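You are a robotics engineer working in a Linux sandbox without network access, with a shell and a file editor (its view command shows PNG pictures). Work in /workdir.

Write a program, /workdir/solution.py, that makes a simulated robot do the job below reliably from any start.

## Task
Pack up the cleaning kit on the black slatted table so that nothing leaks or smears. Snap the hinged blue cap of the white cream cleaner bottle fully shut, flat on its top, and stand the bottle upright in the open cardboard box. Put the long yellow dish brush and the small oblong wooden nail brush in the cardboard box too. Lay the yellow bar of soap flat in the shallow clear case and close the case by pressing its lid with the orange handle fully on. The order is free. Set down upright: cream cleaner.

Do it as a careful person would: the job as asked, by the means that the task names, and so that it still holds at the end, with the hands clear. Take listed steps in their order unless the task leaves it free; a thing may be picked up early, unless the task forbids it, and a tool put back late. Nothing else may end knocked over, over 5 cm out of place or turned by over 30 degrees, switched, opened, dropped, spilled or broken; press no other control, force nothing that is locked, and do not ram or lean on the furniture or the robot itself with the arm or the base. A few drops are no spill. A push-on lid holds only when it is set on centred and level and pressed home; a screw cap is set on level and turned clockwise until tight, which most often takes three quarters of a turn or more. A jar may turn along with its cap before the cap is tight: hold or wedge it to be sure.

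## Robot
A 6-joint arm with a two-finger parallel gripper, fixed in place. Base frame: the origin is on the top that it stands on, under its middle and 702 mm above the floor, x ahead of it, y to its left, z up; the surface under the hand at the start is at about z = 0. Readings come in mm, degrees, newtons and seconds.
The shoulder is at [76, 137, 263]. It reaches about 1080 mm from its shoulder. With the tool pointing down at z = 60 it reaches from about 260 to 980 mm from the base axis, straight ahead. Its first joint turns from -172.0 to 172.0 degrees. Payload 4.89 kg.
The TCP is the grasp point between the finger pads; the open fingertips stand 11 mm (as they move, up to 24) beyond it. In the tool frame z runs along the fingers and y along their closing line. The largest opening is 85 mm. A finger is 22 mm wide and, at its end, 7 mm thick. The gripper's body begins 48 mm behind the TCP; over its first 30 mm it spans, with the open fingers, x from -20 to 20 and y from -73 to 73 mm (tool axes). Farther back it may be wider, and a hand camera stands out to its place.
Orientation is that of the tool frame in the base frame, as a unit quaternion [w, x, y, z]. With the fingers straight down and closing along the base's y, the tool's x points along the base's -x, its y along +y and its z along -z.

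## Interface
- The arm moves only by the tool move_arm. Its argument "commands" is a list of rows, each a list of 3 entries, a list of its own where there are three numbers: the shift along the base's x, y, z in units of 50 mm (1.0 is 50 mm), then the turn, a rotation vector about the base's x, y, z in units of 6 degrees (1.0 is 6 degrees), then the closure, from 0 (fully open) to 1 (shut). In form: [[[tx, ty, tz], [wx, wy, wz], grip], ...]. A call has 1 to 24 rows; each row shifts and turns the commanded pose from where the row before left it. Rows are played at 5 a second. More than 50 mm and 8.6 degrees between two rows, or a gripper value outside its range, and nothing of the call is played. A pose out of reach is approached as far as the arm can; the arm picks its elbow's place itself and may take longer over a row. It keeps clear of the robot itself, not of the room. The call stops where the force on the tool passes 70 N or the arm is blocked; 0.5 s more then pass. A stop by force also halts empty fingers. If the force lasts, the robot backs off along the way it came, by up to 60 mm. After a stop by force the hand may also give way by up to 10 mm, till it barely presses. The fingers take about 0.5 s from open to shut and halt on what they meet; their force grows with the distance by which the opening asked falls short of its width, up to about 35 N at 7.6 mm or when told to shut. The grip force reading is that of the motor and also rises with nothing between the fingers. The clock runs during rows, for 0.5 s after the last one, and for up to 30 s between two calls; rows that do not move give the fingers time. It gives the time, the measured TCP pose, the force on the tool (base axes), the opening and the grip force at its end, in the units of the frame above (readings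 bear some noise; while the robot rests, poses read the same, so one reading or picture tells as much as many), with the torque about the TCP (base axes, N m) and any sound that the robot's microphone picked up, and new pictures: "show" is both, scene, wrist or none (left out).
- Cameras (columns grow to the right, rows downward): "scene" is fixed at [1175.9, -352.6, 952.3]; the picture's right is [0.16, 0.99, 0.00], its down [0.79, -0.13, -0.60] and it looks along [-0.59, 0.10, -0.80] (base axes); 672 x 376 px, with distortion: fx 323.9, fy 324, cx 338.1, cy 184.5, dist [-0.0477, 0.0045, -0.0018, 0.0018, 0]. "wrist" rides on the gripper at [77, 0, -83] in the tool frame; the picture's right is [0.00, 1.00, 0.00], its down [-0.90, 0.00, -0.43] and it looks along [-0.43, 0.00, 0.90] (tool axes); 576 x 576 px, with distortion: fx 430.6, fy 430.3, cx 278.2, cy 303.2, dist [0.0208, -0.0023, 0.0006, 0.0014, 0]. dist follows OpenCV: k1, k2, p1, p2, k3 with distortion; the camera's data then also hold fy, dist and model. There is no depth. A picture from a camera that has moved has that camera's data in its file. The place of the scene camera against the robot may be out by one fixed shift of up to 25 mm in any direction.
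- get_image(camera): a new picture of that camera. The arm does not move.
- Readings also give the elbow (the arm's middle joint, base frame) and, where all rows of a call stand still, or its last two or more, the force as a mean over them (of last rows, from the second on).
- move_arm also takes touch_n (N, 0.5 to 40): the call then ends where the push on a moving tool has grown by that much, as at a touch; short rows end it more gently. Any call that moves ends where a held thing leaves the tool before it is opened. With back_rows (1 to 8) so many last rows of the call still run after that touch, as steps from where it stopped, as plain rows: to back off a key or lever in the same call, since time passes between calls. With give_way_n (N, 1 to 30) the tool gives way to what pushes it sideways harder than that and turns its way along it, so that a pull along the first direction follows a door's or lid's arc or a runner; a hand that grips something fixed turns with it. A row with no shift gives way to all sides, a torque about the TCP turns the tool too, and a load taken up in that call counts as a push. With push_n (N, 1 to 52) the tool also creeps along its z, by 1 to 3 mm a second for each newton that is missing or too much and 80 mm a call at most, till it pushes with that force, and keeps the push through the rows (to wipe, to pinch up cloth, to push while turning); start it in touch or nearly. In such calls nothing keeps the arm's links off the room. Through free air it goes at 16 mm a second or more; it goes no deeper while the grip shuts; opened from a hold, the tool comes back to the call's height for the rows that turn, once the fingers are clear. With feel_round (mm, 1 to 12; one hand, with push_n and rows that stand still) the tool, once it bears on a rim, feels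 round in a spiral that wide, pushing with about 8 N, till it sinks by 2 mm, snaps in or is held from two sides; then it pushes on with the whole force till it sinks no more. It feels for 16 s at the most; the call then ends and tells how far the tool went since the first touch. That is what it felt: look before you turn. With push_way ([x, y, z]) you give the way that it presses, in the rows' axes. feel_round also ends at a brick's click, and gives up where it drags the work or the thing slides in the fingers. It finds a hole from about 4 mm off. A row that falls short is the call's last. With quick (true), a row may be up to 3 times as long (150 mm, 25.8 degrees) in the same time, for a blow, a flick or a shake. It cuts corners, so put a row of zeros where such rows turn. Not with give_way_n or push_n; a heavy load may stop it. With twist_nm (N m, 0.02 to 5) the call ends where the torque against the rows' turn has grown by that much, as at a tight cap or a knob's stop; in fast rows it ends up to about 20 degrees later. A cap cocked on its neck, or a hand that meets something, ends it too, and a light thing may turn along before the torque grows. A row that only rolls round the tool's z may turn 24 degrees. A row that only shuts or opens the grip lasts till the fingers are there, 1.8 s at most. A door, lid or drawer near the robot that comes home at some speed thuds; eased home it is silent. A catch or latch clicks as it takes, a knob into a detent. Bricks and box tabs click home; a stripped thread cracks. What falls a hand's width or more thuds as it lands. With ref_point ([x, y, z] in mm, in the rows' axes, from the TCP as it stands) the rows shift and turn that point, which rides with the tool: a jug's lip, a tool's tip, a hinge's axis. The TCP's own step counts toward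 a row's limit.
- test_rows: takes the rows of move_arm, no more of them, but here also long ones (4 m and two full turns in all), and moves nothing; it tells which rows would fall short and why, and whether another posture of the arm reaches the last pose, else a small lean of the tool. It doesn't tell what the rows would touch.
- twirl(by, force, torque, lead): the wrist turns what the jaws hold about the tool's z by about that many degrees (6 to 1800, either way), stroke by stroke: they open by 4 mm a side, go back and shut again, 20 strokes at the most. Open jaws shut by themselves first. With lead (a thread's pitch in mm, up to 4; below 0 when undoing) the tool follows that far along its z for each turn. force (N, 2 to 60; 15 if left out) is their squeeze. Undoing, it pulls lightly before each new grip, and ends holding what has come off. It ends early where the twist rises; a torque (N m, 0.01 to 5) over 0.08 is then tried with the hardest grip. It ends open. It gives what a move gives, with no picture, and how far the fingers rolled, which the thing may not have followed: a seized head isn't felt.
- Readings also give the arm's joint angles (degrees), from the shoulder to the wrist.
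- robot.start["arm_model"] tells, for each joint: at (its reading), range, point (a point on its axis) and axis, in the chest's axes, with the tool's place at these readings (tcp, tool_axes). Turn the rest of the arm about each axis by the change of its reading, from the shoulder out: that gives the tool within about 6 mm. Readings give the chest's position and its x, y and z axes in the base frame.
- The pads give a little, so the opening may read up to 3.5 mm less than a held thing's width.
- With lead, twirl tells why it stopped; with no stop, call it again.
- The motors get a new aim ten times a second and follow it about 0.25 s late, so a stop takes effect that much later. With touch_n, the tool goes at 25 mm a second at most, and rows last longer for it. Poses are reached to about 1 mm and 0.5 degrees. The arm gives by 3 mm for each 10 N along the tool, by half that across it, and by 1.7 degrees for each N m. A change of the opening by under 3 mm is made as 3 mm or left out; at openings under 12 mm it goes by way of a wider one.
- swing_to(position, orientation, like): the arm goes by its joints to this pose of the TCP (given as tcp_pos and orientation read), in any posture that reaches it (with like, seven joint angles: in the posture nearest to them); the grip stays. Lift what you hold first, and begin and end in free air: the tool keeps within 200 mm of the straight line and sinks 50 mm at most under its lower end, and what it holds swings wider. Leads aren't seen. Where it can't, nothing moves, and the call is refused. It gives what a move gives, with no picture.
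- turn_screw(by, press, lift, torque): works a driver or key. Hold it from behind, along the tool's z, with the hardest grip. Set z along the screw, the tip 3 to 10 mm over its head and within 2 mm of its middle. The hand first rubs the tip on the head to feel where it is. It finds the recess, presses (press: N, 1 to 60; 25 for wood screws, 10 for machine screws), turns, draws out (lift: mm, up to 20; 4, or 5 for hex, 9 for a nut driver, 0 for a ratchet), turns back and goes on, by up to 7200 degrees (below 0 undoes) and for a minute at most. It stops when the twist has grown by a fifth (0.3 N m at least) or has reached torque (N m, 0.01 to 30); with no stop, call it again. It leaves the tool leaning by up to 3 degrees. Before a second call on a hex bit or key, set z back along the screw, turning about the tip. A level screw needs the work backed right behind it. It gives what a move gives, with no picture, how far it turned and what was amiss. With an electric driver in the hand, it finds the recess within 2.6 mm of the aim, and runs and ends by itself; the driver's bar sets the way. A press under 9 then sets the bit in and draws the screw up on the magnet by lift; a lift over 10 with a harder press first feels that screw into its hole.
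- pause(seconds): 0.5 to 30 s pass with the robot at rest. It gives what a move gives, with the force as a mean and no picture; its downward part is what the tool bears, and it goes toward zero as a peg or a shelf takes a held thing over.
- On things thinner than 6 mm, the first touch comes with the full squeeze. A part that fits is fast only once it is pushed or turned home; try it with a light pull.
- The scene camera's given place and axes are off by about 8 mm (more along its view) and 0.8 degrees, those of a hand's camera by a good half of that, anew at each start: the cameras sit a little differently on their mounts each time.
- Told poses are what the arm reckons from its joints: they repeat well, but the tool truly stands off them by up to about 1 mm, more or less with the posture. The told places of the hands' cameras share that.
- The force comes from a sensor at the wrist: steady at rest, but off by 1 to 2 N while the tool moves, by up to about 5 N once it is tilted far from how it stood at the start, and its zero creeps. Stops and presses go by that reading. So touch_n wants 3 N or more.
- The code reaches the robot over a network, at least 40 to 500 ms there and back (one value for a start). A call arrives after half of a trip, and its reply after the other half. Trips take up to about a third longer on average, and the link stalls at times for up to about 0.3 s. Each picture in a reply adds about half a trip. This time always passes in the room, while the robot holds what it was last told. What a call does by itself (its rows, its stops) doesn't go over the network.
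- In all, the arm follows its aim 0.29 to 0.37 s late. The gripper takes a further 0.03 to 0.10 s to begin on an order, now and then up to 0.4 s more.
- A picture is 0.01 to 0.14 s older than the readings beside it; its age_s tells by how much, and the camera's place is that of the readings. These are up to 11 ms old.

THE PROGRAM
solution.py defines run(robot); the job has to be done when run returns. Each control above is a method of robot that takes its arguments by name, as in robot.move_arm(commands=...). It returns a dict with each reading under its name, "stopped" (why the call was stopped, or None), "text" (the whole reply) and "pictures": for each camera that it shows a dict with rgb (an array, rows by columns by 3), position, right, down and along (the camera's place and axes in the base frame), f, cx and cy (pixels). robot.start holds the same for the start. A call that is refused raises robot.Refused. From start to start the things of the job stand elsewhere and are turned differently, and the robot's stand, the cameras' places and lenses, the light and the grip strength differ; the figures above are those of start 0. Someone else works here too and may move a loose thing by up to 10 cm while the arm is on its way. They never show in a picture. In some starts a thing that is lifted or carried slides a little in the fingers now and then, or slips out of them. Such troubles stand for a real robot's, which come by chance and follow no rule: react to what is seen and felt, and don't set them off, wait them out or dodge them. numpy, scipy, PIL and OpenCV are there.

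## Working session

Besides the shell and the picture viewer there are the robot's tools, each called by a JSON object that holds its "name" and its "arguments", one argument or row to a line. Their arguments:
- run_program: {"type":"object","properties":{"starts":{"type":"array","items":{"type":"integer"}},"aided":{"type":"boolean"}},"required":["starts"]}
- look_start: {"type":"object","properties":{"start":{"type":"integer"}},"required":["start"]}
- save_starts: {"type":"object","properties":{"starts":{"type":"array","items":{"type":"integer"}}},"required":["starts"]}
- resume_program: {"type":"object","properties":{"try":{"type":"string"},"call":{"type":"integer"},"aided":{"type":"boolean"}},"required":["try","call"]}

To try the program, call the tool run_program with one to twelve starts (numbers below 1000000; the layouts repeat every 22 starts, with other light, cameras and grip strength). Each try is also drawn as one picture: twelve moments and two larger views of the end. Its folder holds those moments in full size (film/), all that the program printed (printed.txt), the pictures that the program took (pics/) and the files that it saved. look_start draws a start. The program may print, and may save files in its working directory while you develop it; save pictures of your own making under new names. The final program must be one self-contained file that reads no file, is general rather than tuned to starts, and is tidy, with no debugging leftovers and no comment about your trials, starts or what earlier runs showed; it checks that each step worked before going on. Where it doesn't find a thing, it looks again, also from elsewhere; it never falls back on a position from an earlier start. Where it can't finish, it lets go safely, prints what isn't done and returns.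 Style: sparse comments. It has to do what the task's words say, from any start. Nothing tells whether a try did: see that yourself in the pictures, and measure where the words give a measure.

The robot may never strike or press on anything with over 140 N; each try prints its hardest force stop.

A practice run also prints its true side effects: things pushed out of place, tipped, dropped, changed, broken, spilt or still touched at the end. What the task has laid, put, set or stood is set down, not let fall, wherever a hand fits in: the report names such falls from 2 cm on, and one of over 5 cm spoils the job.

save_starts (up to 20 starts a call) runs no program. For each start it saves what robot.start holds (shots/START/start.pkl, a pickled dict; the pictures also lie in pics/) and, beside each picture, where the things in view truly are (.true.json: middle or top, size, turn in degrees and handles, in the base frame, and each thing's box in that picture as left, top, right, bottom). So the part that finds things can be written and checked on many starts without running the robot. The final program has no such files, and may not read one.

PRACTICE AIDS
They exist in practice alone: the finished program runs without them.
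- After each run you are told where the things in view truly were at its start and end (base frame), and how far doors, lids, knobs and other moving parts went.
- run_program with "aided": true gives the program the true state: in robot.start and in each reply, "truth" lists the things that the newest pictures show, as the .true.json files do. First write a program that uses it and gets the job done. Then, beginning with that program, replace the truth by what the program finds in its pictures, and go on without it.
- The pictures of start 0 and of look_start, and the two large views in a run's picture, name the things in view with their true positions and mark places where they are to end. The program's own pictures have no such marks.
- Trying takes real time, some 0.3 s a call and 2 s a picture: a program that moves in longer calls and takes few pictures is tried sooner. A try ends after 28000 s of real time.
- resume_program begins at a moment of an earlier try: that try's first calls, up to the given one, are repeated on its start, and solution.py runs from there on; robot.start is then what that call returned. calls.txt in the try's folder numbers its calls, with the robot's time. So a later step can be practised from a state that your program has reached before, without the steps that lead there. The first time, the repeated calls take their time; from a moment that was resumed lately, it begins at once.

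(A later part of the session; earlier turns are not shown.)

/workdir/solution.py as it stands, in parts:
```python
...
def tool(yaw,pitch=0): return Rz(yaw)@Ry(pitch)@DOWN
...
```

View /workdir/w/a.png

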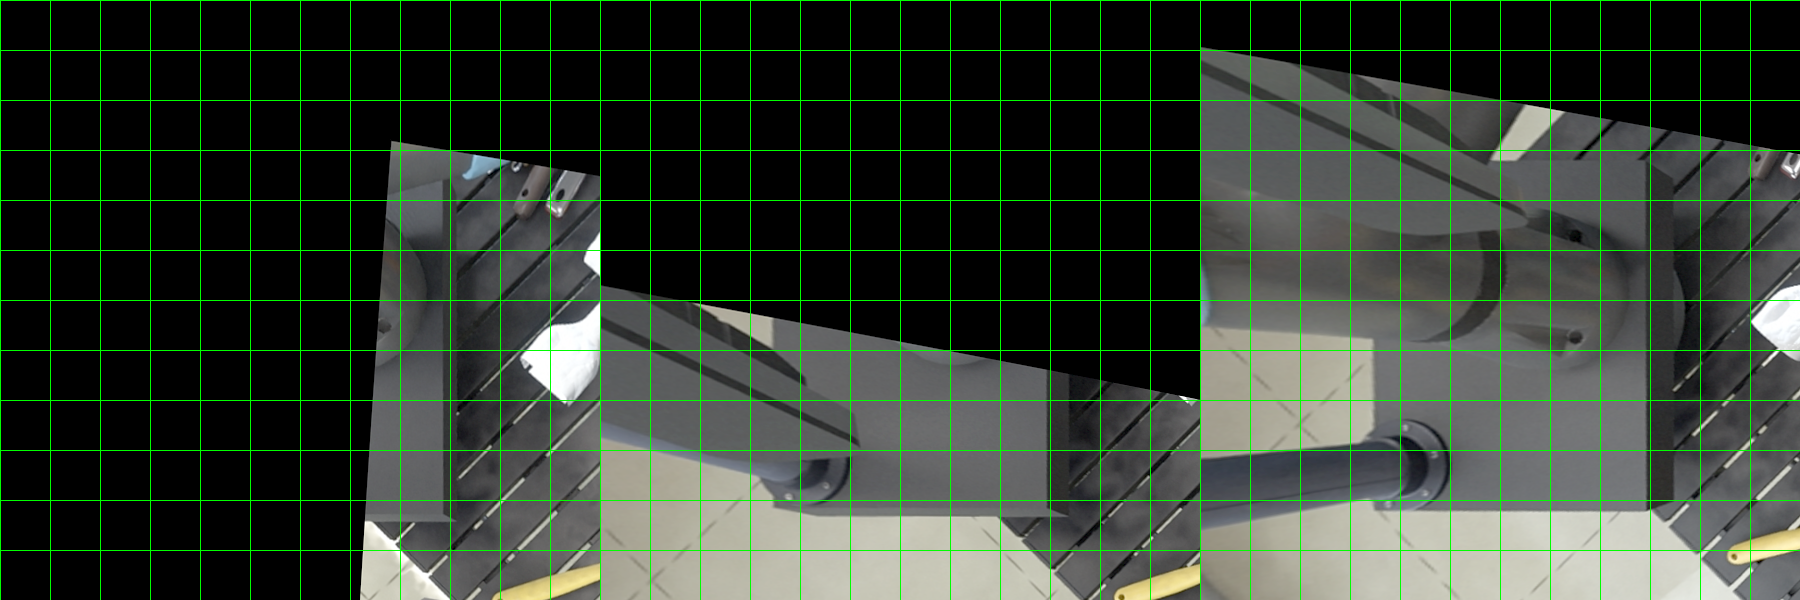

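```bash
cd /workdir; cat > w/p1.py <<'E'
"""Packs up the cleaning kit with the wrist camera, touch and sound.

Lengths are in mm, angles in degrees, forces in N, all in the base frame.
A pose is [x, y, z, yaw, pitch, roll]; with all angles 0 the fingers point down.
"""
import itertools
import math

import cv2
import numpy as np
from scipy.optimize import least_squares, minimize
from scipy.spatial.transform import Rotation

UP = np.array([0.0, 0.0, 1.0])
DOWN = np.diag([-1.0, 1.0, -1.0])
SHOULDER = np.array([60.0, 0.0, 263.0])
UPPER_ARM, FOREARM, SIDE_STEP, WRIST_LINK, HAND = 427.7, 392.0, 134.0, 100.0, 242.0
CAMERA_AT = np.array([77.0, 0.0, -83.0])
CAMERA_TILT = 25.5


class Setback(Exception):
    """A step did not work out and may be tried again."""


# ---------------------------------------------------------------- geometry

def heading(yaw):
    return np.array([math.cos(math.radians(yaw)), math.sin(math.radians(yaw)), 0.0])


def bearing(v):
    return math.degrees(math.atan2(v[1], v[0]))


def wrap(angle, period=360.0):
    return (angle + period / 2) % period - period / 2


def apart(a, b):
    return math.hypot(a[0] - b[0], a[1] - b[1])


def turned(yaw, pitch=0.0, roll=0.0):
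    return Rotation.from_euler("ZYX", [yaw, pitch, roll], degrees=True).as_matrix()


def tool_axes(poses):
    return Rotation.from_euler("ZYX", np.asarray(poses, float)[..., 3:], degrees=True).as_matrix() @ DOWN


def make_pose(point, yaw, pitch=0.0, roll=0.0):
    """The pose, with its yaw on the turn of the last joint that is in range."""
    pose = np.array([*point, yaw, pitch, roll], float)
    arm = posture(pose[None])
    pose[3] += 360 * round((arm["first"][0] - arm["last"][0] - yaw) / 360)
    return pose


def pose_from_axes(point, axes):
    return make_pose(point, *Rotation.from_matrix(axes @ DOWN).as_euler("ZYX", degrees=True))


def shifted(pose, by):
    return pose + np.array([*by, 0, 0, 0], float)


def at_height(pose, z):
    return shifted(pose, [0, 0, z - pose[2]])


def posture(poses):
    """Elbow-up inverse kinematics; slack is how far the poses lie inside the arm's reach."""
    axes = tool_axes(poses)
    z = axes[:, :, 2]
    wrist = poses[:, :3] - HAND * z
    out = wrist - SHOULDER
    radius = np.maximum(np.hypot(out[:, 0], out[:, 1]), SIDE_STEP)
    first = np.arctan2(out[:, 1], out[:, 0]) - np.arcsin(SIDE_STEP / radius)
    ahead = np.stack([np.cos(first), np.sin(first), 0 * first], 1)
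    left = np.cross(UP, ahead)
    link = np.cross(left, z)
    swing = np.linalg.norm(link, axis=1)
    link /= np.maximum(swing, 1e-6)[:, None]
    knuckle = wrist + WRIST_LINK * link
    s, h = ((knuckle - SHOULDER) * ahead).sum(1), knuckle[:, 2] - SHOULDER[2]
    span = np.hypot(s, h)
    rise = np.arctan2(h, s) + np.arccos(np.clip(
        (span ** 2 + UPPER_ARM ** 2 - FOREARM ** 2) / (2 * span * UPPER_ARM + 1e-6), -1, 1))
    elbow = SHOULDER + UPPER_ARM * (ahead * np.cos(rise)[:, None] + UP * np.sin(rise)[:, None])
    x = axes[:, :, 0]
    last = np.degrees(np.arctan2((np.cross(link, x) * z).sum(1), (link * x).sum(1)))
    slack = np.min([UPPER_ARM + FOREARM - 10 - span, s - 125, 3 * (169 - abs(last)), 300 * (swing - 0.3)], 0)
    return dict(axes=axes, wrist=wrist, knuckle=knuckle, fore=knuckle - SIDE_STEP * left, elbow=elbow,
                first=np.degrees(first), last=last, slack=slack)


def between(a, b, shares):
    """Poses from a to b; long ways go round the base."""
    shares = np.asarray(shares, float)
    poses = a + (b - a) * shares[:, None]
    if apart(a, b) > 150:
        ra, rb = apart(a, SHOULDER), apart(b, SHOULDER)
        ta, tb = bearing(a[:3] - SHOULDER), bearing(b[:3] - SHOULDER)
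        r, t = ra + (rb - ra) * shares, np.radians(ta + (tb - ta) * shares)
        poses[:, 0], poses[:, 1] = SHOULDER[0] + r * np.cos(t), SHOULDER[1] + r * np.sin(t)
    return poses


def sampled(waypoints, step=20.0):
    parts = [np.array(waypoints[:1])]
    for a, b in zip(waypoints, waypoints[1:]):
        n = 1 + int(max(np.linalg.norm(b[:3] - a[:3]), 2.5 * np.abs(b[3:] - a[3:]).max()) / step)
        parts.append(between(a, b, np.arange(1, n + 1) / n))
    return np.concatenate(parts)


def fingertip(opening):
    """How far the fingertips stand beyond the TCP."""
    return float(np.interp(opening, [0, 17, 38, 60, 85], [24.1, 24.4, 22.7, 19.0, 11.0]))


def hand_balls(opening):
    """Balls [x, y, z, radius] in the tool frame that cover the gripper and its camera."""
    half, tip = opening / 2, fingertip(opening)
    balls = [[0, 0, z, 39] for z in range(-240, -90, 30)]
    balls += [[0, 0, -70, 24], [80, 0, -92, 22], [80, 0, -114, 22], [50, 0, -120, 16], [-42, 0, -85, 22]]
    for side in (-1, 1):
        balls += [[x, side * (half + 3), tip - back, 5] for x in (-7, 7) for back in (5, 15, 27)]
        balls += [[0, side * y, z, 19] for y, z in ((half + 12, tip - 48), (half / 2 + 34, tip - 68), (48, -72))]
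    return np.array(balls, float)


def block(centre, yaw, size, bottom, top):
    """An upright obstacle: [x, y, z, yaw, half length, half width, half height]."""
    return [centre[0], centre[1], (bottom + top) / 2, yaw, size[0] / 2, size[1] / 2, (top - bottom) / 2]


STAND = [block((10, -35), 0, (276, 352), 62, 102), block((-90, -168), 0, (56, 56), 100, 1400),
         block((60, 0), 0, (150, 150), 0, 330)]


def gaps(points, radii, blocks):
    """Least distance from the balls (poses x balls x 3) to the blocks, for each pose."""
    least = np.full(len(points), 1e3)
    for x, y, z, yaw, *half in blocks:
        q = np.abs((points - [x, y, z]) @ turned(yaw)) - half
        distance = np.linalg.norm(np.maximum(q, 0), axis=2) + np.minimum(q.max(2), 0)
        least = np.minimum(least, (distance - radii).min(1))
    return least


def clearance(poses, balls, blocks):
    """Room left around the arm and the given tool-frame balls; negative also when out of reach."""
    poses = np.atleast_2d(poses)
    arm = posture(poses)
    links = [arm[a] + (arm[b] - arm[a]) * t
             for a, b, n in (("wrist", "knuckle", 3), ("knuckle", "fore", 4), ("fore", "elbow", 9))
             for t in np.arange(1, n + 1) / n]
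    points = np.concatenate([poses[:, None, :3] + balls[:, :3] @ arm["axes"].transpose(0, 2, 1),
                             np.stack(links, 1)], 1)
    room = gaps(points, np.concatenate([balls[:, 3], np.full(len(links), 43.0)]), blocks)
    return np.where(arm["slack"] < 0, np.minimum(room, arm["slack"] - 20), room)


# ---------------------------------------------------------------- motion

class Arm:
    def __init__(self, robot):
        self.robot = robot
        self.closure = 0.0
        self.sounds = ""
        self.read(robot.start)

    def read(self, reply):
        self.reply = reply
        w, x, y, z = reply["orientation"]
        self.axes = Rotation.from_quat([x, y, z, w]).as_matrix()
        self.pose = pose_from_axes(reply["tcp_pos"], self.axes)
        self.point = self.pose[:3]
        self.opening = reply["opening"]
        self.stopped = reply["stopped"]
        self.sounds += "".join(line for line in reply["text"].split("\n") if line.startswith("heard"))

    def play(self, steps, **options):
        """Plays steps [shift in mm, turn in degrees] until one of them is stopped."""
        rows = [[[float(v) / 50 for v in s[:3]], [float(v) / 6 for v in s[3:]], self.closure] for s in steps]
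        show = options.pop("show", None)
        while rows:
            now, rows = rows[:24], rows[24:]
            if show and not rows:
                options["show"] = show
            self.read(self.robot.move_arm(commands=now, **options))
            if self.stopped:
                return False
        return True

    def steps(self, waypoints, speed, ease):
        poses = [self.pose]
        for goal in waypoints:
            start = poses[-1]
            line = between(start, goal, np.linspace(0, 1, 9))
            length = 8 * np.linalg.norm(np.diff(line[:, :3], axis=0), axis=1).max()
            n = max(1, math.ceil(max(length, 5.8 * np.abs(goal[3:] - start[3:]).sum()) / speed))
            pace = [0.3, 0.7] + [1.0] * (n - 2) + [0.7, 0.3] if ease and n > 1 else [1.0] * n
            poses += list(between(start, goal, np.cumsum(pace) / sum(pace)))
        poses = np.array(poses)
        axes = tool_axes(poses)
        turns = Rotation.from_matrix(axes[1:] @ axes[:-1].transpose(0, 2, 1)).as_rotvec(degrees=True)
        return list(np.hstack([np.diff(poses[:, :3], axis=0), turns]))

    def move(self, *waypoints, speed=47.0, rest=0, **options):
        """Goes through the poses at up to `speed` mm a row; a stop on the way is a setback."""
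        steps = self.steps(waypoints, speed, ease=speed > 10) + [np.zeros(6)] * rest
        if not self.play(steps, **options):
            raise Setback(self.stopped)

    def settle(self, pose):
        """Takes out what is left between the pose reached and the pose wanted."""
        for _ in range(3):
            if np.linalg.norm(pose[:3] - self.point) < 0.5 and np.abs(pose[3:] - self.pose[3:]).max() < 0.25:
                break
            self.move(pose, speed=5.0, rest=1)

    def feel(self, *waypoints, force=3.0, speed=2.0):
        """Creeps through the poses and tells whether it touched something."""
        if self.play(self.steps(waypoints, speed, ease=False), touch_n=force):
            return False
        if "force" not in self.stopped:
            raise Setback(self.stopped)
        return True

    def set_opening(self, width):
        self.closure = float(np.interp(width, [0, 17.2, 25.6, 37.9, 60.1, 85.3], [1, 0.8, 0.7, 0.55, 0.3, 0]))
        self.play([np.zeros(6)] * 2)

    def force(self):
        """The mean force on the resting tool."""
        self.play([np.zeros(6)] * 3)
        return np.array(self.reply.get("mean force", self.reply["wrist_force"]), float)


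E
cat > w/collect.py <<'E'
import pickle
def view_pose(at,dist,yaw,pitch):
    R=tool_axes([0,0,0,yaw,pitch,0]); t=math.radians(CAMERA_TILT)
    c=np.array(at,float)-R@np.array([-math.sin(t),0,math.cos(t)])*dist
    return make_pose(c-R@CAMERA_AT,yaw,pitch)
def run(robot):
    a=Arm(robot); T={}; log=[]
    def upd(r):
        for t in r.get('truth',[]):
            if 'centre' in t:
                o=T.get(t['name'])
                if o and np.linalg.norm(np.subtract(o['centre'],t['centre']))>5: print('MOVED',t['name'],o['centre'],t['centre'],o.get('yaw'),t.get('yaw'),r['time_s'],r['tcp_pos'])
                T[t['name']]=t
    upd(robot.start)
    def blocks():
        B=list(STAND)
        if 'cream cleaner' in T: B.append(block(T['cream cleaner']['centre'],0,(90,90),0,250))
        if 'dispatch carton' in T: B.append(block(T['dispatch carton']['centre'],T['dispatch carton']['yaw'],(350,230),0,130))
        return B
    def go(p,tag):
        for h in (0,280,330,380):
            w=[a.pose,at_height(a.pose,max(h,a.pose[2])),at_height(p,max(h,p[2])),p]
            if clearance(sampled(w),hand_balls(85),blocks()).min()>8: break
        else: print('skip',tag,p.round()); return
        try: a.move(*[q for q,o in zip(w[1:],w) if np.abs(q-o).max()>.01],rest=1,show='wrist')
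        except Setback as e: print('setback',tag,e); return
        r=a.reply; upd(r); r['tag']=tag; r['T']=dict(T)
        c=r['pictures']['wrist']; c['rgb']=cv2.imencode('.png',c['rgb'])[1]; r.pop('wrist',None); log.append(r)
        ar=posture(a.pose[None]); print(tag,(a.pose-p).round(1),'q',r['joint angles'][0],r['joint angles'][6],ar['first'].round(1),ar['last'].round(1),r['elbow'],ar['elbow'].round())
    def look(at,dist,yaw,pitch,tag):
        at=np.array(at,float); out=heading(bearing(at-SHOULDER))
        for back in range(0,300,20):
            p=view_pose(at-out*back,dist,yaw,pitch)
            if posture(p[None])['slack'][0]>5: return go(p,tag)
        print('unreach',tag)
    look([380,-370,0],580,-150,22,'s')
    look([680,-450,0],600,-70,18,'s')
    look([800,-80,0],640,-10,8,'s')
    look([520,-20,0],600,60,22,'s')
    look([480,-150,0],520,130,5,'s')
    look([450,-130,0],470,40,25,'s')
    look([450,-130,0],470,-50,0,'s')
    look([450,-130,0],470,-140,25,'s')
    b=T['cream cleaner']; c=[*b['centre'][:2],207]
    look(np.add(c,[8,-8,0]),230,-20,25.5,'bottle')
    go(make_pose([c[0],c[1],295],wrap(b['yaw'],180)),'bottle2')
    b=T['dispatch carton']; az=bearing(b['centre'])
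    look([*b['centre'][:2],100],430,az,15,'box')
    look([*b['centre'][:2],100],380,az-30,0,'box')
    for n in ('nail brush','bar of soap','dish brush'):
        b=T[n]; az=bearing(b['centre']); yaw=az+wrap(b['yaw']-az,180)
        look(b['centre'],340,yaw,20,n)
        go(make_pose([*b['centre'][:2],115],yaw),n+'2')
    b=T['clear case']; az=bearing(b['centre']); yaw=az+wrap(b['yaw']-az,180)
    for dy,pitch,d in ((0,18,320),(-90,25,320),(90,25,320)):
        look([*b['centre'][:2],34],d,yaw+dy,pitch,'case')
    g=T['clear case lid']['centre'] if 'clear case lid' in T else [620,-580,0]
    look(g,330,-45,15,'lid')
    b=T['clear case lid']; az=bearing(b['centre']); yaw=az+wrap(b['yaw']-az,180)
    for dy,pitch,d in ((-90,20,300),(90,20,300)):
        look([*b['centre'][:2],10],d,yaw+dy,pitch,'lid')
    print(T['clear case lid'],T['case handle'])
    pickle.dump(log,open('log.pkl','wb'))
E
cat w/p1.py w/collect.py > solution.py
```

```text
(no output)
```

{"name": "run_program", "arguments": {
  "starts": [1,13],
  "aided": true
}}

```text
start 1: the program ran to its end; ended at 95 s after 26 calls; force stops 0; side effects: none; picture: runs/012_start1/film.png
truly, at the start (base frame, mm): cream cleaner flip lid middle [498.0, -34.0, 224.0], turned to 110.0 degrees (shut 0.0, open 150.0); cream cleaner middle [522.0, -54.0, 103.0], turned 50.0 degrees; carton top [821.0, -11.0, 6.0], turned -50.0 degrees; dish brush middle [257.0, -232.0, 20.0], turned -45.0 degrees; dispatch carton middle [820.0, -14.0, 65.0], turned -50.0 degrees; nail brush middle [534.0, -180.0, 17.0], turned 48.0 degrees; bar of soap middle [366.0, -223.0, 15.0], turned -66.0 degrees; clear case top [709.0, -274.0, 4.0], turned -52.0 degrees; clear case middle [709.0, -274.0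, 17.0], turned -52.0 degrees
truly, at the end (base frame, mm): cream cleaner flip lid middle [498.0, -34.0, 224.0], turned to 110.0 degrees (shut 0.0, open 150.0); cream cleaner middle [522.0, -54.0, 103.0], turned 50.0 degrees; carton top [821.0, -11.0, 6.0], turned -50.0 degrees; dish brush middle [257.0, -232.0, 20.0], turned -45.0 degrees; dispatch carton middle [820.0, -14.0, 65.0], turned -50.0 degrees; nail brush middle [534.0, -180.0, 17.0], turned 48.0 degrees; bar of soap middle [366.0, -223.0, 15.0], turned -66.0 degrees; clear case top [709.0, -274.0, 4.0], turned -52.0 degrees; clear case middle [709.0, -274.0, 17.0], turned -52.0 degrees; case handle middle [590.0, -556.0, 15.0], turned to -0.0 degrees (shut 0.0, open 180.0); clear case lid middle [600.0, -545.0, 7.0], turned -45.0 degrees
truly, parts that move: cream cleaner flip lid turns from 0 (shut) to 150 (open) degrees: 110 at the start, 110 to 110 on the way, 110 at the end; case handle turns from 0 (shut) to 180 (open) degrees: -0 at the start, -0 to -0 on the way, -0 at the end
1  0.2] q -8.4 -67.0 [-8.4] [-67.] [65.8, 6.1, 688.0] [[ 65.  -1. 691.]]
unreach s
s [-0.1  0.6 -0.4  0.3  0.3 -0.1] q -20.7 -58.5 [-20.7] [-58.5] [57.9, 7.9, 688.0] [[ 56.   2. 691.]]
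s [ 0.8 -1.1 -0.5 -0.1 -0.2  0.1] q -31.9 18.2 [-31.9] [18.2] [-113.1, 116.1, 634.1] [[-116.  109.  637.]]
s [ 0.2  1.1 -0.  -0.1  0.1  0.2] q -58.6 80.7 [-58.6] [80.7] [-13.0, 134.0, 659.9] [[-19. 130. 663.]]
bottle [ 0.5 -0.6 -0.2 -0.  -0.  -0.4] q -22.9 -2.6 [-22.9] [-2.6] [173.9, -41.2, 670.0] [[172. -47. 673.]]
bottle2 [-0.3  0.3  0.3 -0.   0.1  0. ] q -23.3 -73.3 [-23.3] [-73.3] [47.9, 12.9, 688.0] [[ 46.   6. 690.]]
box [-0.7  0.1 -0.1 -0.1  0.1 -0.1] q -10.9 -9.5 [-10.9] [-9.6] [348.0, -49.1, 571.9] [[346. -55. 577.]]
box [0.2 0.  0.7 0.1 0.  0.1] q -8.7 22.2 [-8.7] [22.1] [243.1, -20.9, 646.0] [[242. -28. 649.]]
nail brush [-0.4  0.1  0.1 -0.1 -0.2 -0.1] q -25.8 -72.8 [-25.8] [-72.8] [142.0, -32.2, 678.8] [[141. -39. 681.]]
nail brush2 [ 0.2 -0.6  0.  -0.1  0.   0.3] q -36.2 -84.1 [-36.2] [-84.1] [180.8, -80.0, 663.0] [[179. -87. 665.]]
bar of soap [ 0.5  0.2  0.3 -0.  -0.1  0.1] q -58.8 6.9 [-58.8] [6.9] [65.1, 5.1, 687.9] [[ 60.   0. 691.]]
bar of soap2 [-0.5  0.1  0.2  0.1  0.2 -0.3] q -56.7 9.2 [-56.7] [9.2] [88.0, -30.1, 686.1] [[ 85. -37. 688.]]
dish brush [ 0.6 -0.4 -0.   0.2 -0.2  0. ] q -68.2 -22.2 [-68.2] [-22.1] [39.1, 71.9, 680.9] [[ 33.  67. 684.]]
dish brush2 [-0.3 -0.3 -0.2 -0.  -0.2  0.1] q -76.1 -31.1 [-76.] [-31.] [56.8, 40.9, 686.0] [[ 52.  34. 689.]]
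case [-0.5  0.2 -0.4 -0.  -0.  -0.2] q -35.7 15.6 [-35.7] [15.6] [294.1, -160.0, 580.0] [[ 290. -165.  583.]]
case [-0.  -0.3 -0.5  0.3  0.5  0.4] q -45.4 97.3 [-45.4] [97.2] [197.9, -130.1, 644.1] [[ 194. -135.  646.]]
case [ 0.4 -0.  -0.3 -0.3 -0.3 -0.5] q -24.2 -59.5 [-24.2] [-59.6] [325.0, -111.0, 577.0] [[ 322. -117.  580.]]
lid [-0.2 -0.6  0.4  0.1  0.1  0.4] q -54.8 -9.5 [-54.8] [-9.5] [254.0, -262.1, 534.9] [[ 248. -267.  539.]]
lid [-0.7 -0.1 -0.3 -0.  -0.1 -0.1] q -62.5 71.4 [-62.5] [71.4] [200.9, -256.0, 571.0] [[ 196. -260.  574.]]
lid [ 0.3 -0.7 -0.3 -0.2  0.2  0.1] q -47.9 -92.9 [-47.9] [-92.9] [264.0, -215.1, 567.9] [[ 259. -220.  571.]]
{'name': 'clear case lid', 'centre': [600.0, -545.0, 7.0], 'size': [274.0, 168.0, 26.0], 'yaw': -45.0, 'tilt': 4, 'foot_top_z': [-13.0, 26.0]} {'name': 'case handle', 'centre': [590.0, -556.0, 15.0], 'handles': [[584.0, -561.0, 16.0]], 'moves': 'turns', 'axis': [-0.71, 0.71, 0.0], 'pivot': [602.0, -543.0, 14.0], 'now': -0.0, 'shut_open': [0.0, 180.0]}

start 13: the program ran to its end; ended at 74 s after 20 calls; force stops 0; side effects: none; picture: runs/012_start13/film.png
truly, at the start (base frame, mm): cream cleaner flip lid middle [695.0, -46.0, 224.0], turned to 110.0 degrees (shut 0.0, open 150.0); cream cleaner middle [722.0, -60.0, 103.0], turned 62.0 degrees; carton top [993.0, -114.0, 6.0], turned -42.0 degrees; dish brush middle [287.0, -345.0, 20.0], turned -170.0 degrees; dispatch carton middle [993.0, -117.0, 65.0], turned -42.0 degrees; nail brush middle [400.0, -521.0, 17.0], turned 100.0 degrees; bar of soap middle [580.0, -310.0, 15.0], turned 20.0 degrees; clear case top [858.0, -341.0, 4.0], turned -37.0 degrees; clear case middle [858.0, -341.0, 17.0], turned -37.0 degrees; nylon pot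 brush middle [318.0, 245.0, 37.0], turned 49.0 degrees; ladle sleeve middle [475.0, 160.0, 9.0]; laundry brush middle [505.0, 96.0, 36.0], turned 50.0 degrees; wok turner middle [418.0, 247.0, 9.0], turned 55.0 degrees; laundry brush sleeve middle [503.0, 94.0, 16.0]; sisal pot brush middle [335.0, 242.0, 17.0], turned 54.0 degrees; coir pot brush middle [287.0, 317.0, 44.0], turned 61.0 degrees
truly, at the end (base frame, mm): cream cleaner flip lid middle [695.0, -46.0, 224.0], turned to 110.0 degrees (shut 0.0, open 150.0); cream cleaner middle [722.0, -60.0, 103.0], turned 62.0 degrees; carton top [993.0, -114.0, 6.0], turned -42.0 degrees; dish brush middle [287.0, -345.0, 20.0], turned -170.0 degrees; dispatch carton middle [993.0, -117.0, 65.0], turned -42.0 degrees; nail brush middle [400.0, -521.0, 17.0], turned 100.0 degrees; bar of soap middle [580.0, -310.0, 15.0], turned 20.0 degrees; clear case top [858.0, -341.0, 4.0], turned -37.0 degrees; clear case middle [858.0, -341.0, 17.0], turned -37.0 degrees; case handle middle [696.0, -662.0, 15.0], turned to -0.0 degrees (shut 0.0, open 180.0); clear case lid middle [706.0, -651.0, 7.0], turned -45.0 degrees
truly, parts that move: cream cleaner flip lid turns from 0 (shut) to 150 (open) degrees: 110 at the start, 110 to 110 on the way, 110 at the end; case handle turns from 0 (shut) to 180 (open) degrees: -0 at the start, -0 to -0 on the way, -0 at the end
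59.]]
s [-0.2 -0.3  0.5 -0.2  0.1 -0.1] q -8.3 -66.5 [-8.3] [-66.5] [66.1, 6.0, 688.1] [[ 64.  -1. 691.]]
unreach s
s [ 0.3  0.   0.3  0.2 -0.1  0.1] q -21.0 -58.6 [-21.] [-58.7] [58.1, 8.2, 687.9] [[ 56.   2. 691.]]
s [-1.   0.4 -0.5 -0.3 -0.2 -0.2] q -31.6 18.7 [-31.6] [18.7] [-113.9, 114.8, 633.1] [[-118.  109.  636.]]
s [ 0.6  0.4 -0.1  0.5 -0.   0.1] q -58.5 80.2 [-58.5] [80.1] [-13.0, 132.2, 659.7] [[-18. 128. 664.]]
MOVED flat brush [482.0, -14.0, 13.0] [479.0, -15.0, 4.0] 34.0 33.0 35.0 [762.1, -79.2, 328.2]
bottle [ 0.4  0.3 -0.7 -0.6  0.2 -0.1] q -17.8 2.6 [-17.8] [2.5] [364.9, -89.9, 544.9] [[362. -97. 549.]]
MOVED flat brush [479.0, -15.0, 4.0] [482.0, -14.0, 13.0] 33.0 34.0 39.5 [721.3, -60.0, 295.7]
bottle2 [-0.7  0.   0.7  0.3 -0.2  0. ] q -16.9 -79.2 [-16.9] [-79.1] [228.9, -43.9, 650.2] [[228. -51. 653.]]
box [ 0.3  0.7 -0.3  0.2  0.1 -0.3] q -16.9 -10.0 [-16.9] [-10.] [344.1, -78.9, 570.1] [[340. -85. 575.]]
box [-0.1 -0.2 -0.5 -0.4  0.   0.1] q -13.6 23.5 [-13.6] [23.5] [382.0, -70.1, 532.0] [[379. -77. 537.]]
nail brush [ 0.2 -0.4  0.2  0.3 -0.3  0.1] q -70.7 8.5 [-70.7] [8.5] [141.1, -210.8, 622.9] [[ 135. -214.  626.]]
nail brush2 [ 0.3  0.8 -0.1 -0.   0.4  0.1] q -69.3 10.7 [-69.3] [10.7] [145.1, -205.2, 624.9] [[ 139. -210.  627.]]
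bar of soap [ 0.  -0.1 -0.9 -0.3 -0.1 -0.2] q -36.1 -54.4 [-36.1] [-54.2] [220.0, -107.9, 641.7] [[ 217. -114.  644.]]
bar of soap2 [ 0.6 -0.4  0.3  0.3  0.1  0.1] q -43.6 -63.8 [-43.6] [-63.8] [218.2, -141.0, 631.9] [[ 215. -147.  634.]]
dish brush [-0.4 -0.1 -0.2 -0.2  0.  -0. ] q -62.9 -71.7 [-62.8] [-71.6] [66.2, 3.9, 688.1] [[ 60.  -1. 691.]]
dish brush2 [-0.2 -0.3  0.6 -0.  -0.2 -0. ] q -75.7 -85.7 [-75.8] [-85.8] [83.9, -67.1, 682.0] [[ 78. -71. 684.]]
case [-0.5  0.8 -0.7  0.4 -0.   0.1] q -33.3 3.2 [-33.3] [3.1] [373.1, -197.1, 472.9] [[ 368. -202.  479.]]
skip case [ 839. -366.  246. -127.   25.    0.]
skip case [ 840. -300.  246.   53.   25.    0.]
lid [ 0.2 -0.4  0.4 -0.2  0.2 -0.2] q -54.0 -8.5 [-54.] [-8.4] [287.1, -300.0, 462.0] [[ 281. -304.  468.]]
skip lid [ 667. -633.  204. -135.   20.    0.]
skip lid [ 689. -612.  204.   45.   20.    0.]
{'name': 'clear case lid', 'centre': [706.0, -651.0, 7.0], 'size': [274.0, 168.0, 26.0], 'yaw': -45.0, 'tilt': 4, 'foot_top_z': [-13.0, 26.0]} {'name': 'case handle', 'centre': [696.0, -662.0, 15.0], 'handles': [[690.0, -668.0, 16.0]], 'moves': 'turns', 'axis': [-0.71, 0.71, 0.0], 'pivot': [708.0, -649.0, 14.0], 'now': -0.0, 'shut_open': [0.0, 180.0]}
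```

```bash
cd /workdir; ls runs; cut -c1-200 runs/*_start13/printed.txt
```

```text
003_start0
004_start0
005_start0
006_start0
007_start0
008_start0
009_start0
010_start0
011_start17
012_start1
012_start13
s [-0.5 -0.2 -0.  -0.1 -0.  -0.1] q -76.7 72.2 [-76.7] [72.2] [59.9, 30.0, 686.8] [[ 53.  29. 690.]]
s [ 0.2  0.7 -0.9  0.1 -0.1  0.1] q -48.2 20.7 [-48.2] [20.7] [252.2, -204.1, 582.9] [[ 244. -207.  589.]]
s [ 0.2 -0.3  0.1  0.2  0.1  0.1] q -17.6 -7.7 [-17.6] [-7.7] [218.0, -43.0, 655.1] [[215. -49. 659.]]
s [-0.2 -0.3  0.5 -0.2  0.1 -0.1] q -8.3 -66.5 [-8.3] [-66.5] [66.1, 6.0, 688.1] [[ 64.  -1. 691.]]
unreach s
s [ 0.3  0.   0.3  0.2 -0.1  0.1] q -21.0 -58.6 [-21.] [-58.7] [58.1, 8.2, 687.9] [[ 56.   2. 691.]]
s [-1.   0.4 -0.5 -0.3 -0.2 -0.2] q -31.6 18.7 [-31.6] [18.7] [-113.9, 114.8, 633.1] [[-118.  109.  636.]]
s [ 0.6  0.4 -0.1  0.5 -0.   0.1] q -58.5 80.2 [-58.5] [80.1] [-13.0, 132.2, 659.7] [[-18. 128. 664.]]
MOVED flat brush [482.0, -14.0, 13.0] [479.0, -15.0, 4.0] 34.0 33.0 35.0 [762.1, -79.2, 328.2]
bottle [ 0.4  0.3 -0.7 -0.6  0.2 -0.1] q -17.8 2.6 [-17.8] [2.5] [364.9, -89.9, 544.9] [[362. -97. 549.]]
MOVED flat brush [479.0, -15.0, 4.0] [482.0, -14.0, 13.0] 33.0 34.0 39.5 [721.3, -60.0, 295.7]
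bottle2 [-0.7  0.   0.7  0.3 -0.2  0. ] q -16.9 -79.2 [-16.9] [-79.1] [228.9, -43.9, 650.2] [[228. -51. 653.]]
box [ 0.3  0.7 -0.3  0.2  0.1 -0.3] q -16.9 -10.0 [-16.9] [-10.] [344.1, -78.9, 570.1] [[340. -85. 575.]]
box [-0.1 -0.2 -0.5 -0.4  0.   0.1] q -13.6 23.5 [-13.6] [23.5] [382.0, -70.1, 532.0] [[379. -77. 537.]]
nail brush [ 0.2 -0.4  0.2  0.3 -0.3  0.1] q -70.7 8.5 [-70.7] [8.5] [141.1, -210.8, 622.9] [[ 135. -214.  626.]]
nail brush2 [ 0.3  0.8 -0.1 -0.   0.4  0.1] q -69.3 10.7 [-69.3] [10.7] [145.1, -205.2, 624.9] [[ 139. -210.  627.]]
bar of soap [ 0.  -0.1 -0.9 -0.3 -0.1 -0.2] q -36.1 -54.4 [-36.1] [-54.2] [220.0, -107.9, 641.7] [[ 217. -114.  644.]]
bar of soap2 [ 0.6 -0.4  0.3  0.3  0.1  0.1] q -43.6 -63.8 [-43.6] [-63.8] [218.2, -141.0, 631.9] [[ 215. -147.  634.]]
dish brush [-0.4 -0.1 -0.2 -0.2  0.  -0. ] q -62.9 -71.7 [-62.8] [-71.6] [66.2, 3.9, 688.1] [[ 60.  -1. 691.]]
dish brush2 [-0.2 -0.3  0.6 -0.  -0.2 -0. ] q -75.7 -85.7 [-75.8] [-85.8] [83.9, -67.1, 682.0] [[ 78. -71. 684.]]
case [-0.5  0.8 -0.7  0.4 -0.   0.1] q -33.3 3.2 [-33.3] [3.1] [373.1, -197.1, 472.9] [[ 368. -202.  479.]]
skip case [ 839. -366.  246. -127.   25.    0.]
skip case [ 840. -300.  246.   53.   25.    0.]
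lid [ 0.2 -0.4  0.4 -0.2  0.2 -0.2] q -54.0 -8.5 [-54.] [-8.4] [287.1, -300.0, 462.0] [[ 281. -304.  468.]]
skip lid [ 667. -633.  204. -135.   20.    0.]
skip lid [ 689. -612.  204.   45.   20.    0.]
{'name': 'clear case lid', 'centre': [706.0, -651.0, 7.0], 'size': [274.0, 168.0, 26.0], 'yaw': -45.0, 'tilt': 4, 'foot_top_z': [-13.0, 26.0]} {'name': 'case handle', 'centre': [696.0, -662.0, 15.0], 
```

```bash
cd /workdir; python3 - <<'E'
s=open('w/p1.py').read()
s=s.replace("427.7, 392.0, 134.0","425.0, 392.0, 134.0").replace("UPPER_ARM + FOREARM - 10 - span","UPPER_ARM + FOREARM - 6 - span")
s=s.replace('''# ---------------------------------------------------------------- motion
''','''def drawn_in(pose):
    """The pose, moved along the line to the base just as far as the arm's reach asks."""
    out = heading(bearing(pose[:3] - SHOULDER)) * (1 if apart(pose, SHOULDER) > 550 else -1)
    tries = np.array([shifted(pose, -out * d) for d in range(0, 400, 10)])
    return tries[np.argmax(posture(tries)["slack"] > 3)]


def route(start, goal, balls, blocks, lowest=0.0, margin=25.0):
    """The lowest way up, across and down that keeps the margin, else the roomiest, with its room."""
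    need = min(margin, clearance(np.array([start, goal]), balls, blocks).min() - 2)
    best = None
    for height, inward in itertools.product([0, 40, 80, 130, 180, 240, 300, 360], [0, 60]):
        ends = [at_height(p, max(p[2], lowest + height)) for p in (start, goal)]
        ends = [drawn_in(shifted(p, -inward * heading(bearing(p[:3] - SHOULDER)))) if apart(p, SHOULDER) > 600
                else drawn_in(p) for p in ends]
        way = [p for p, o in zip(ends, (start, goal)) if np.abs(p - o).max() > 0.1] + [goal]
        room = clearance(sampled([start] + way), balls, blocks).min()
        if room >= need:
            return way, room
        if best is None or room > best[1] + 2:
            best = way, room
    return best


# ---------------------------------------------------------------- motion
''')
open('w/p1.py','w').write(s)
s=open('w/collect.py').read()
a=s.index("        for h in (0,280"); b=s.index("        except Setback")
s=s[:a]+"""        w,room=route(a.pose,p,hand_balls(85),blocks(),150)
        if room<5: print('skip',tag,p.round(),room); return
        try: a.move(*w,rest=1,show='wrist')
"""+s[b:]
s=s.replace("look([480,-150,0],520,130,5,'s')","look([480,-150,0],520,110,15,'s')")
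a=s.index("        ar=posture"); b=s.index("    def look")
s=s[:a]+s[b:]
open('w/collect.py','w').write(s)
E
cat w/p1.py w/collect.py > solution.py
```

```text
(no output)
```

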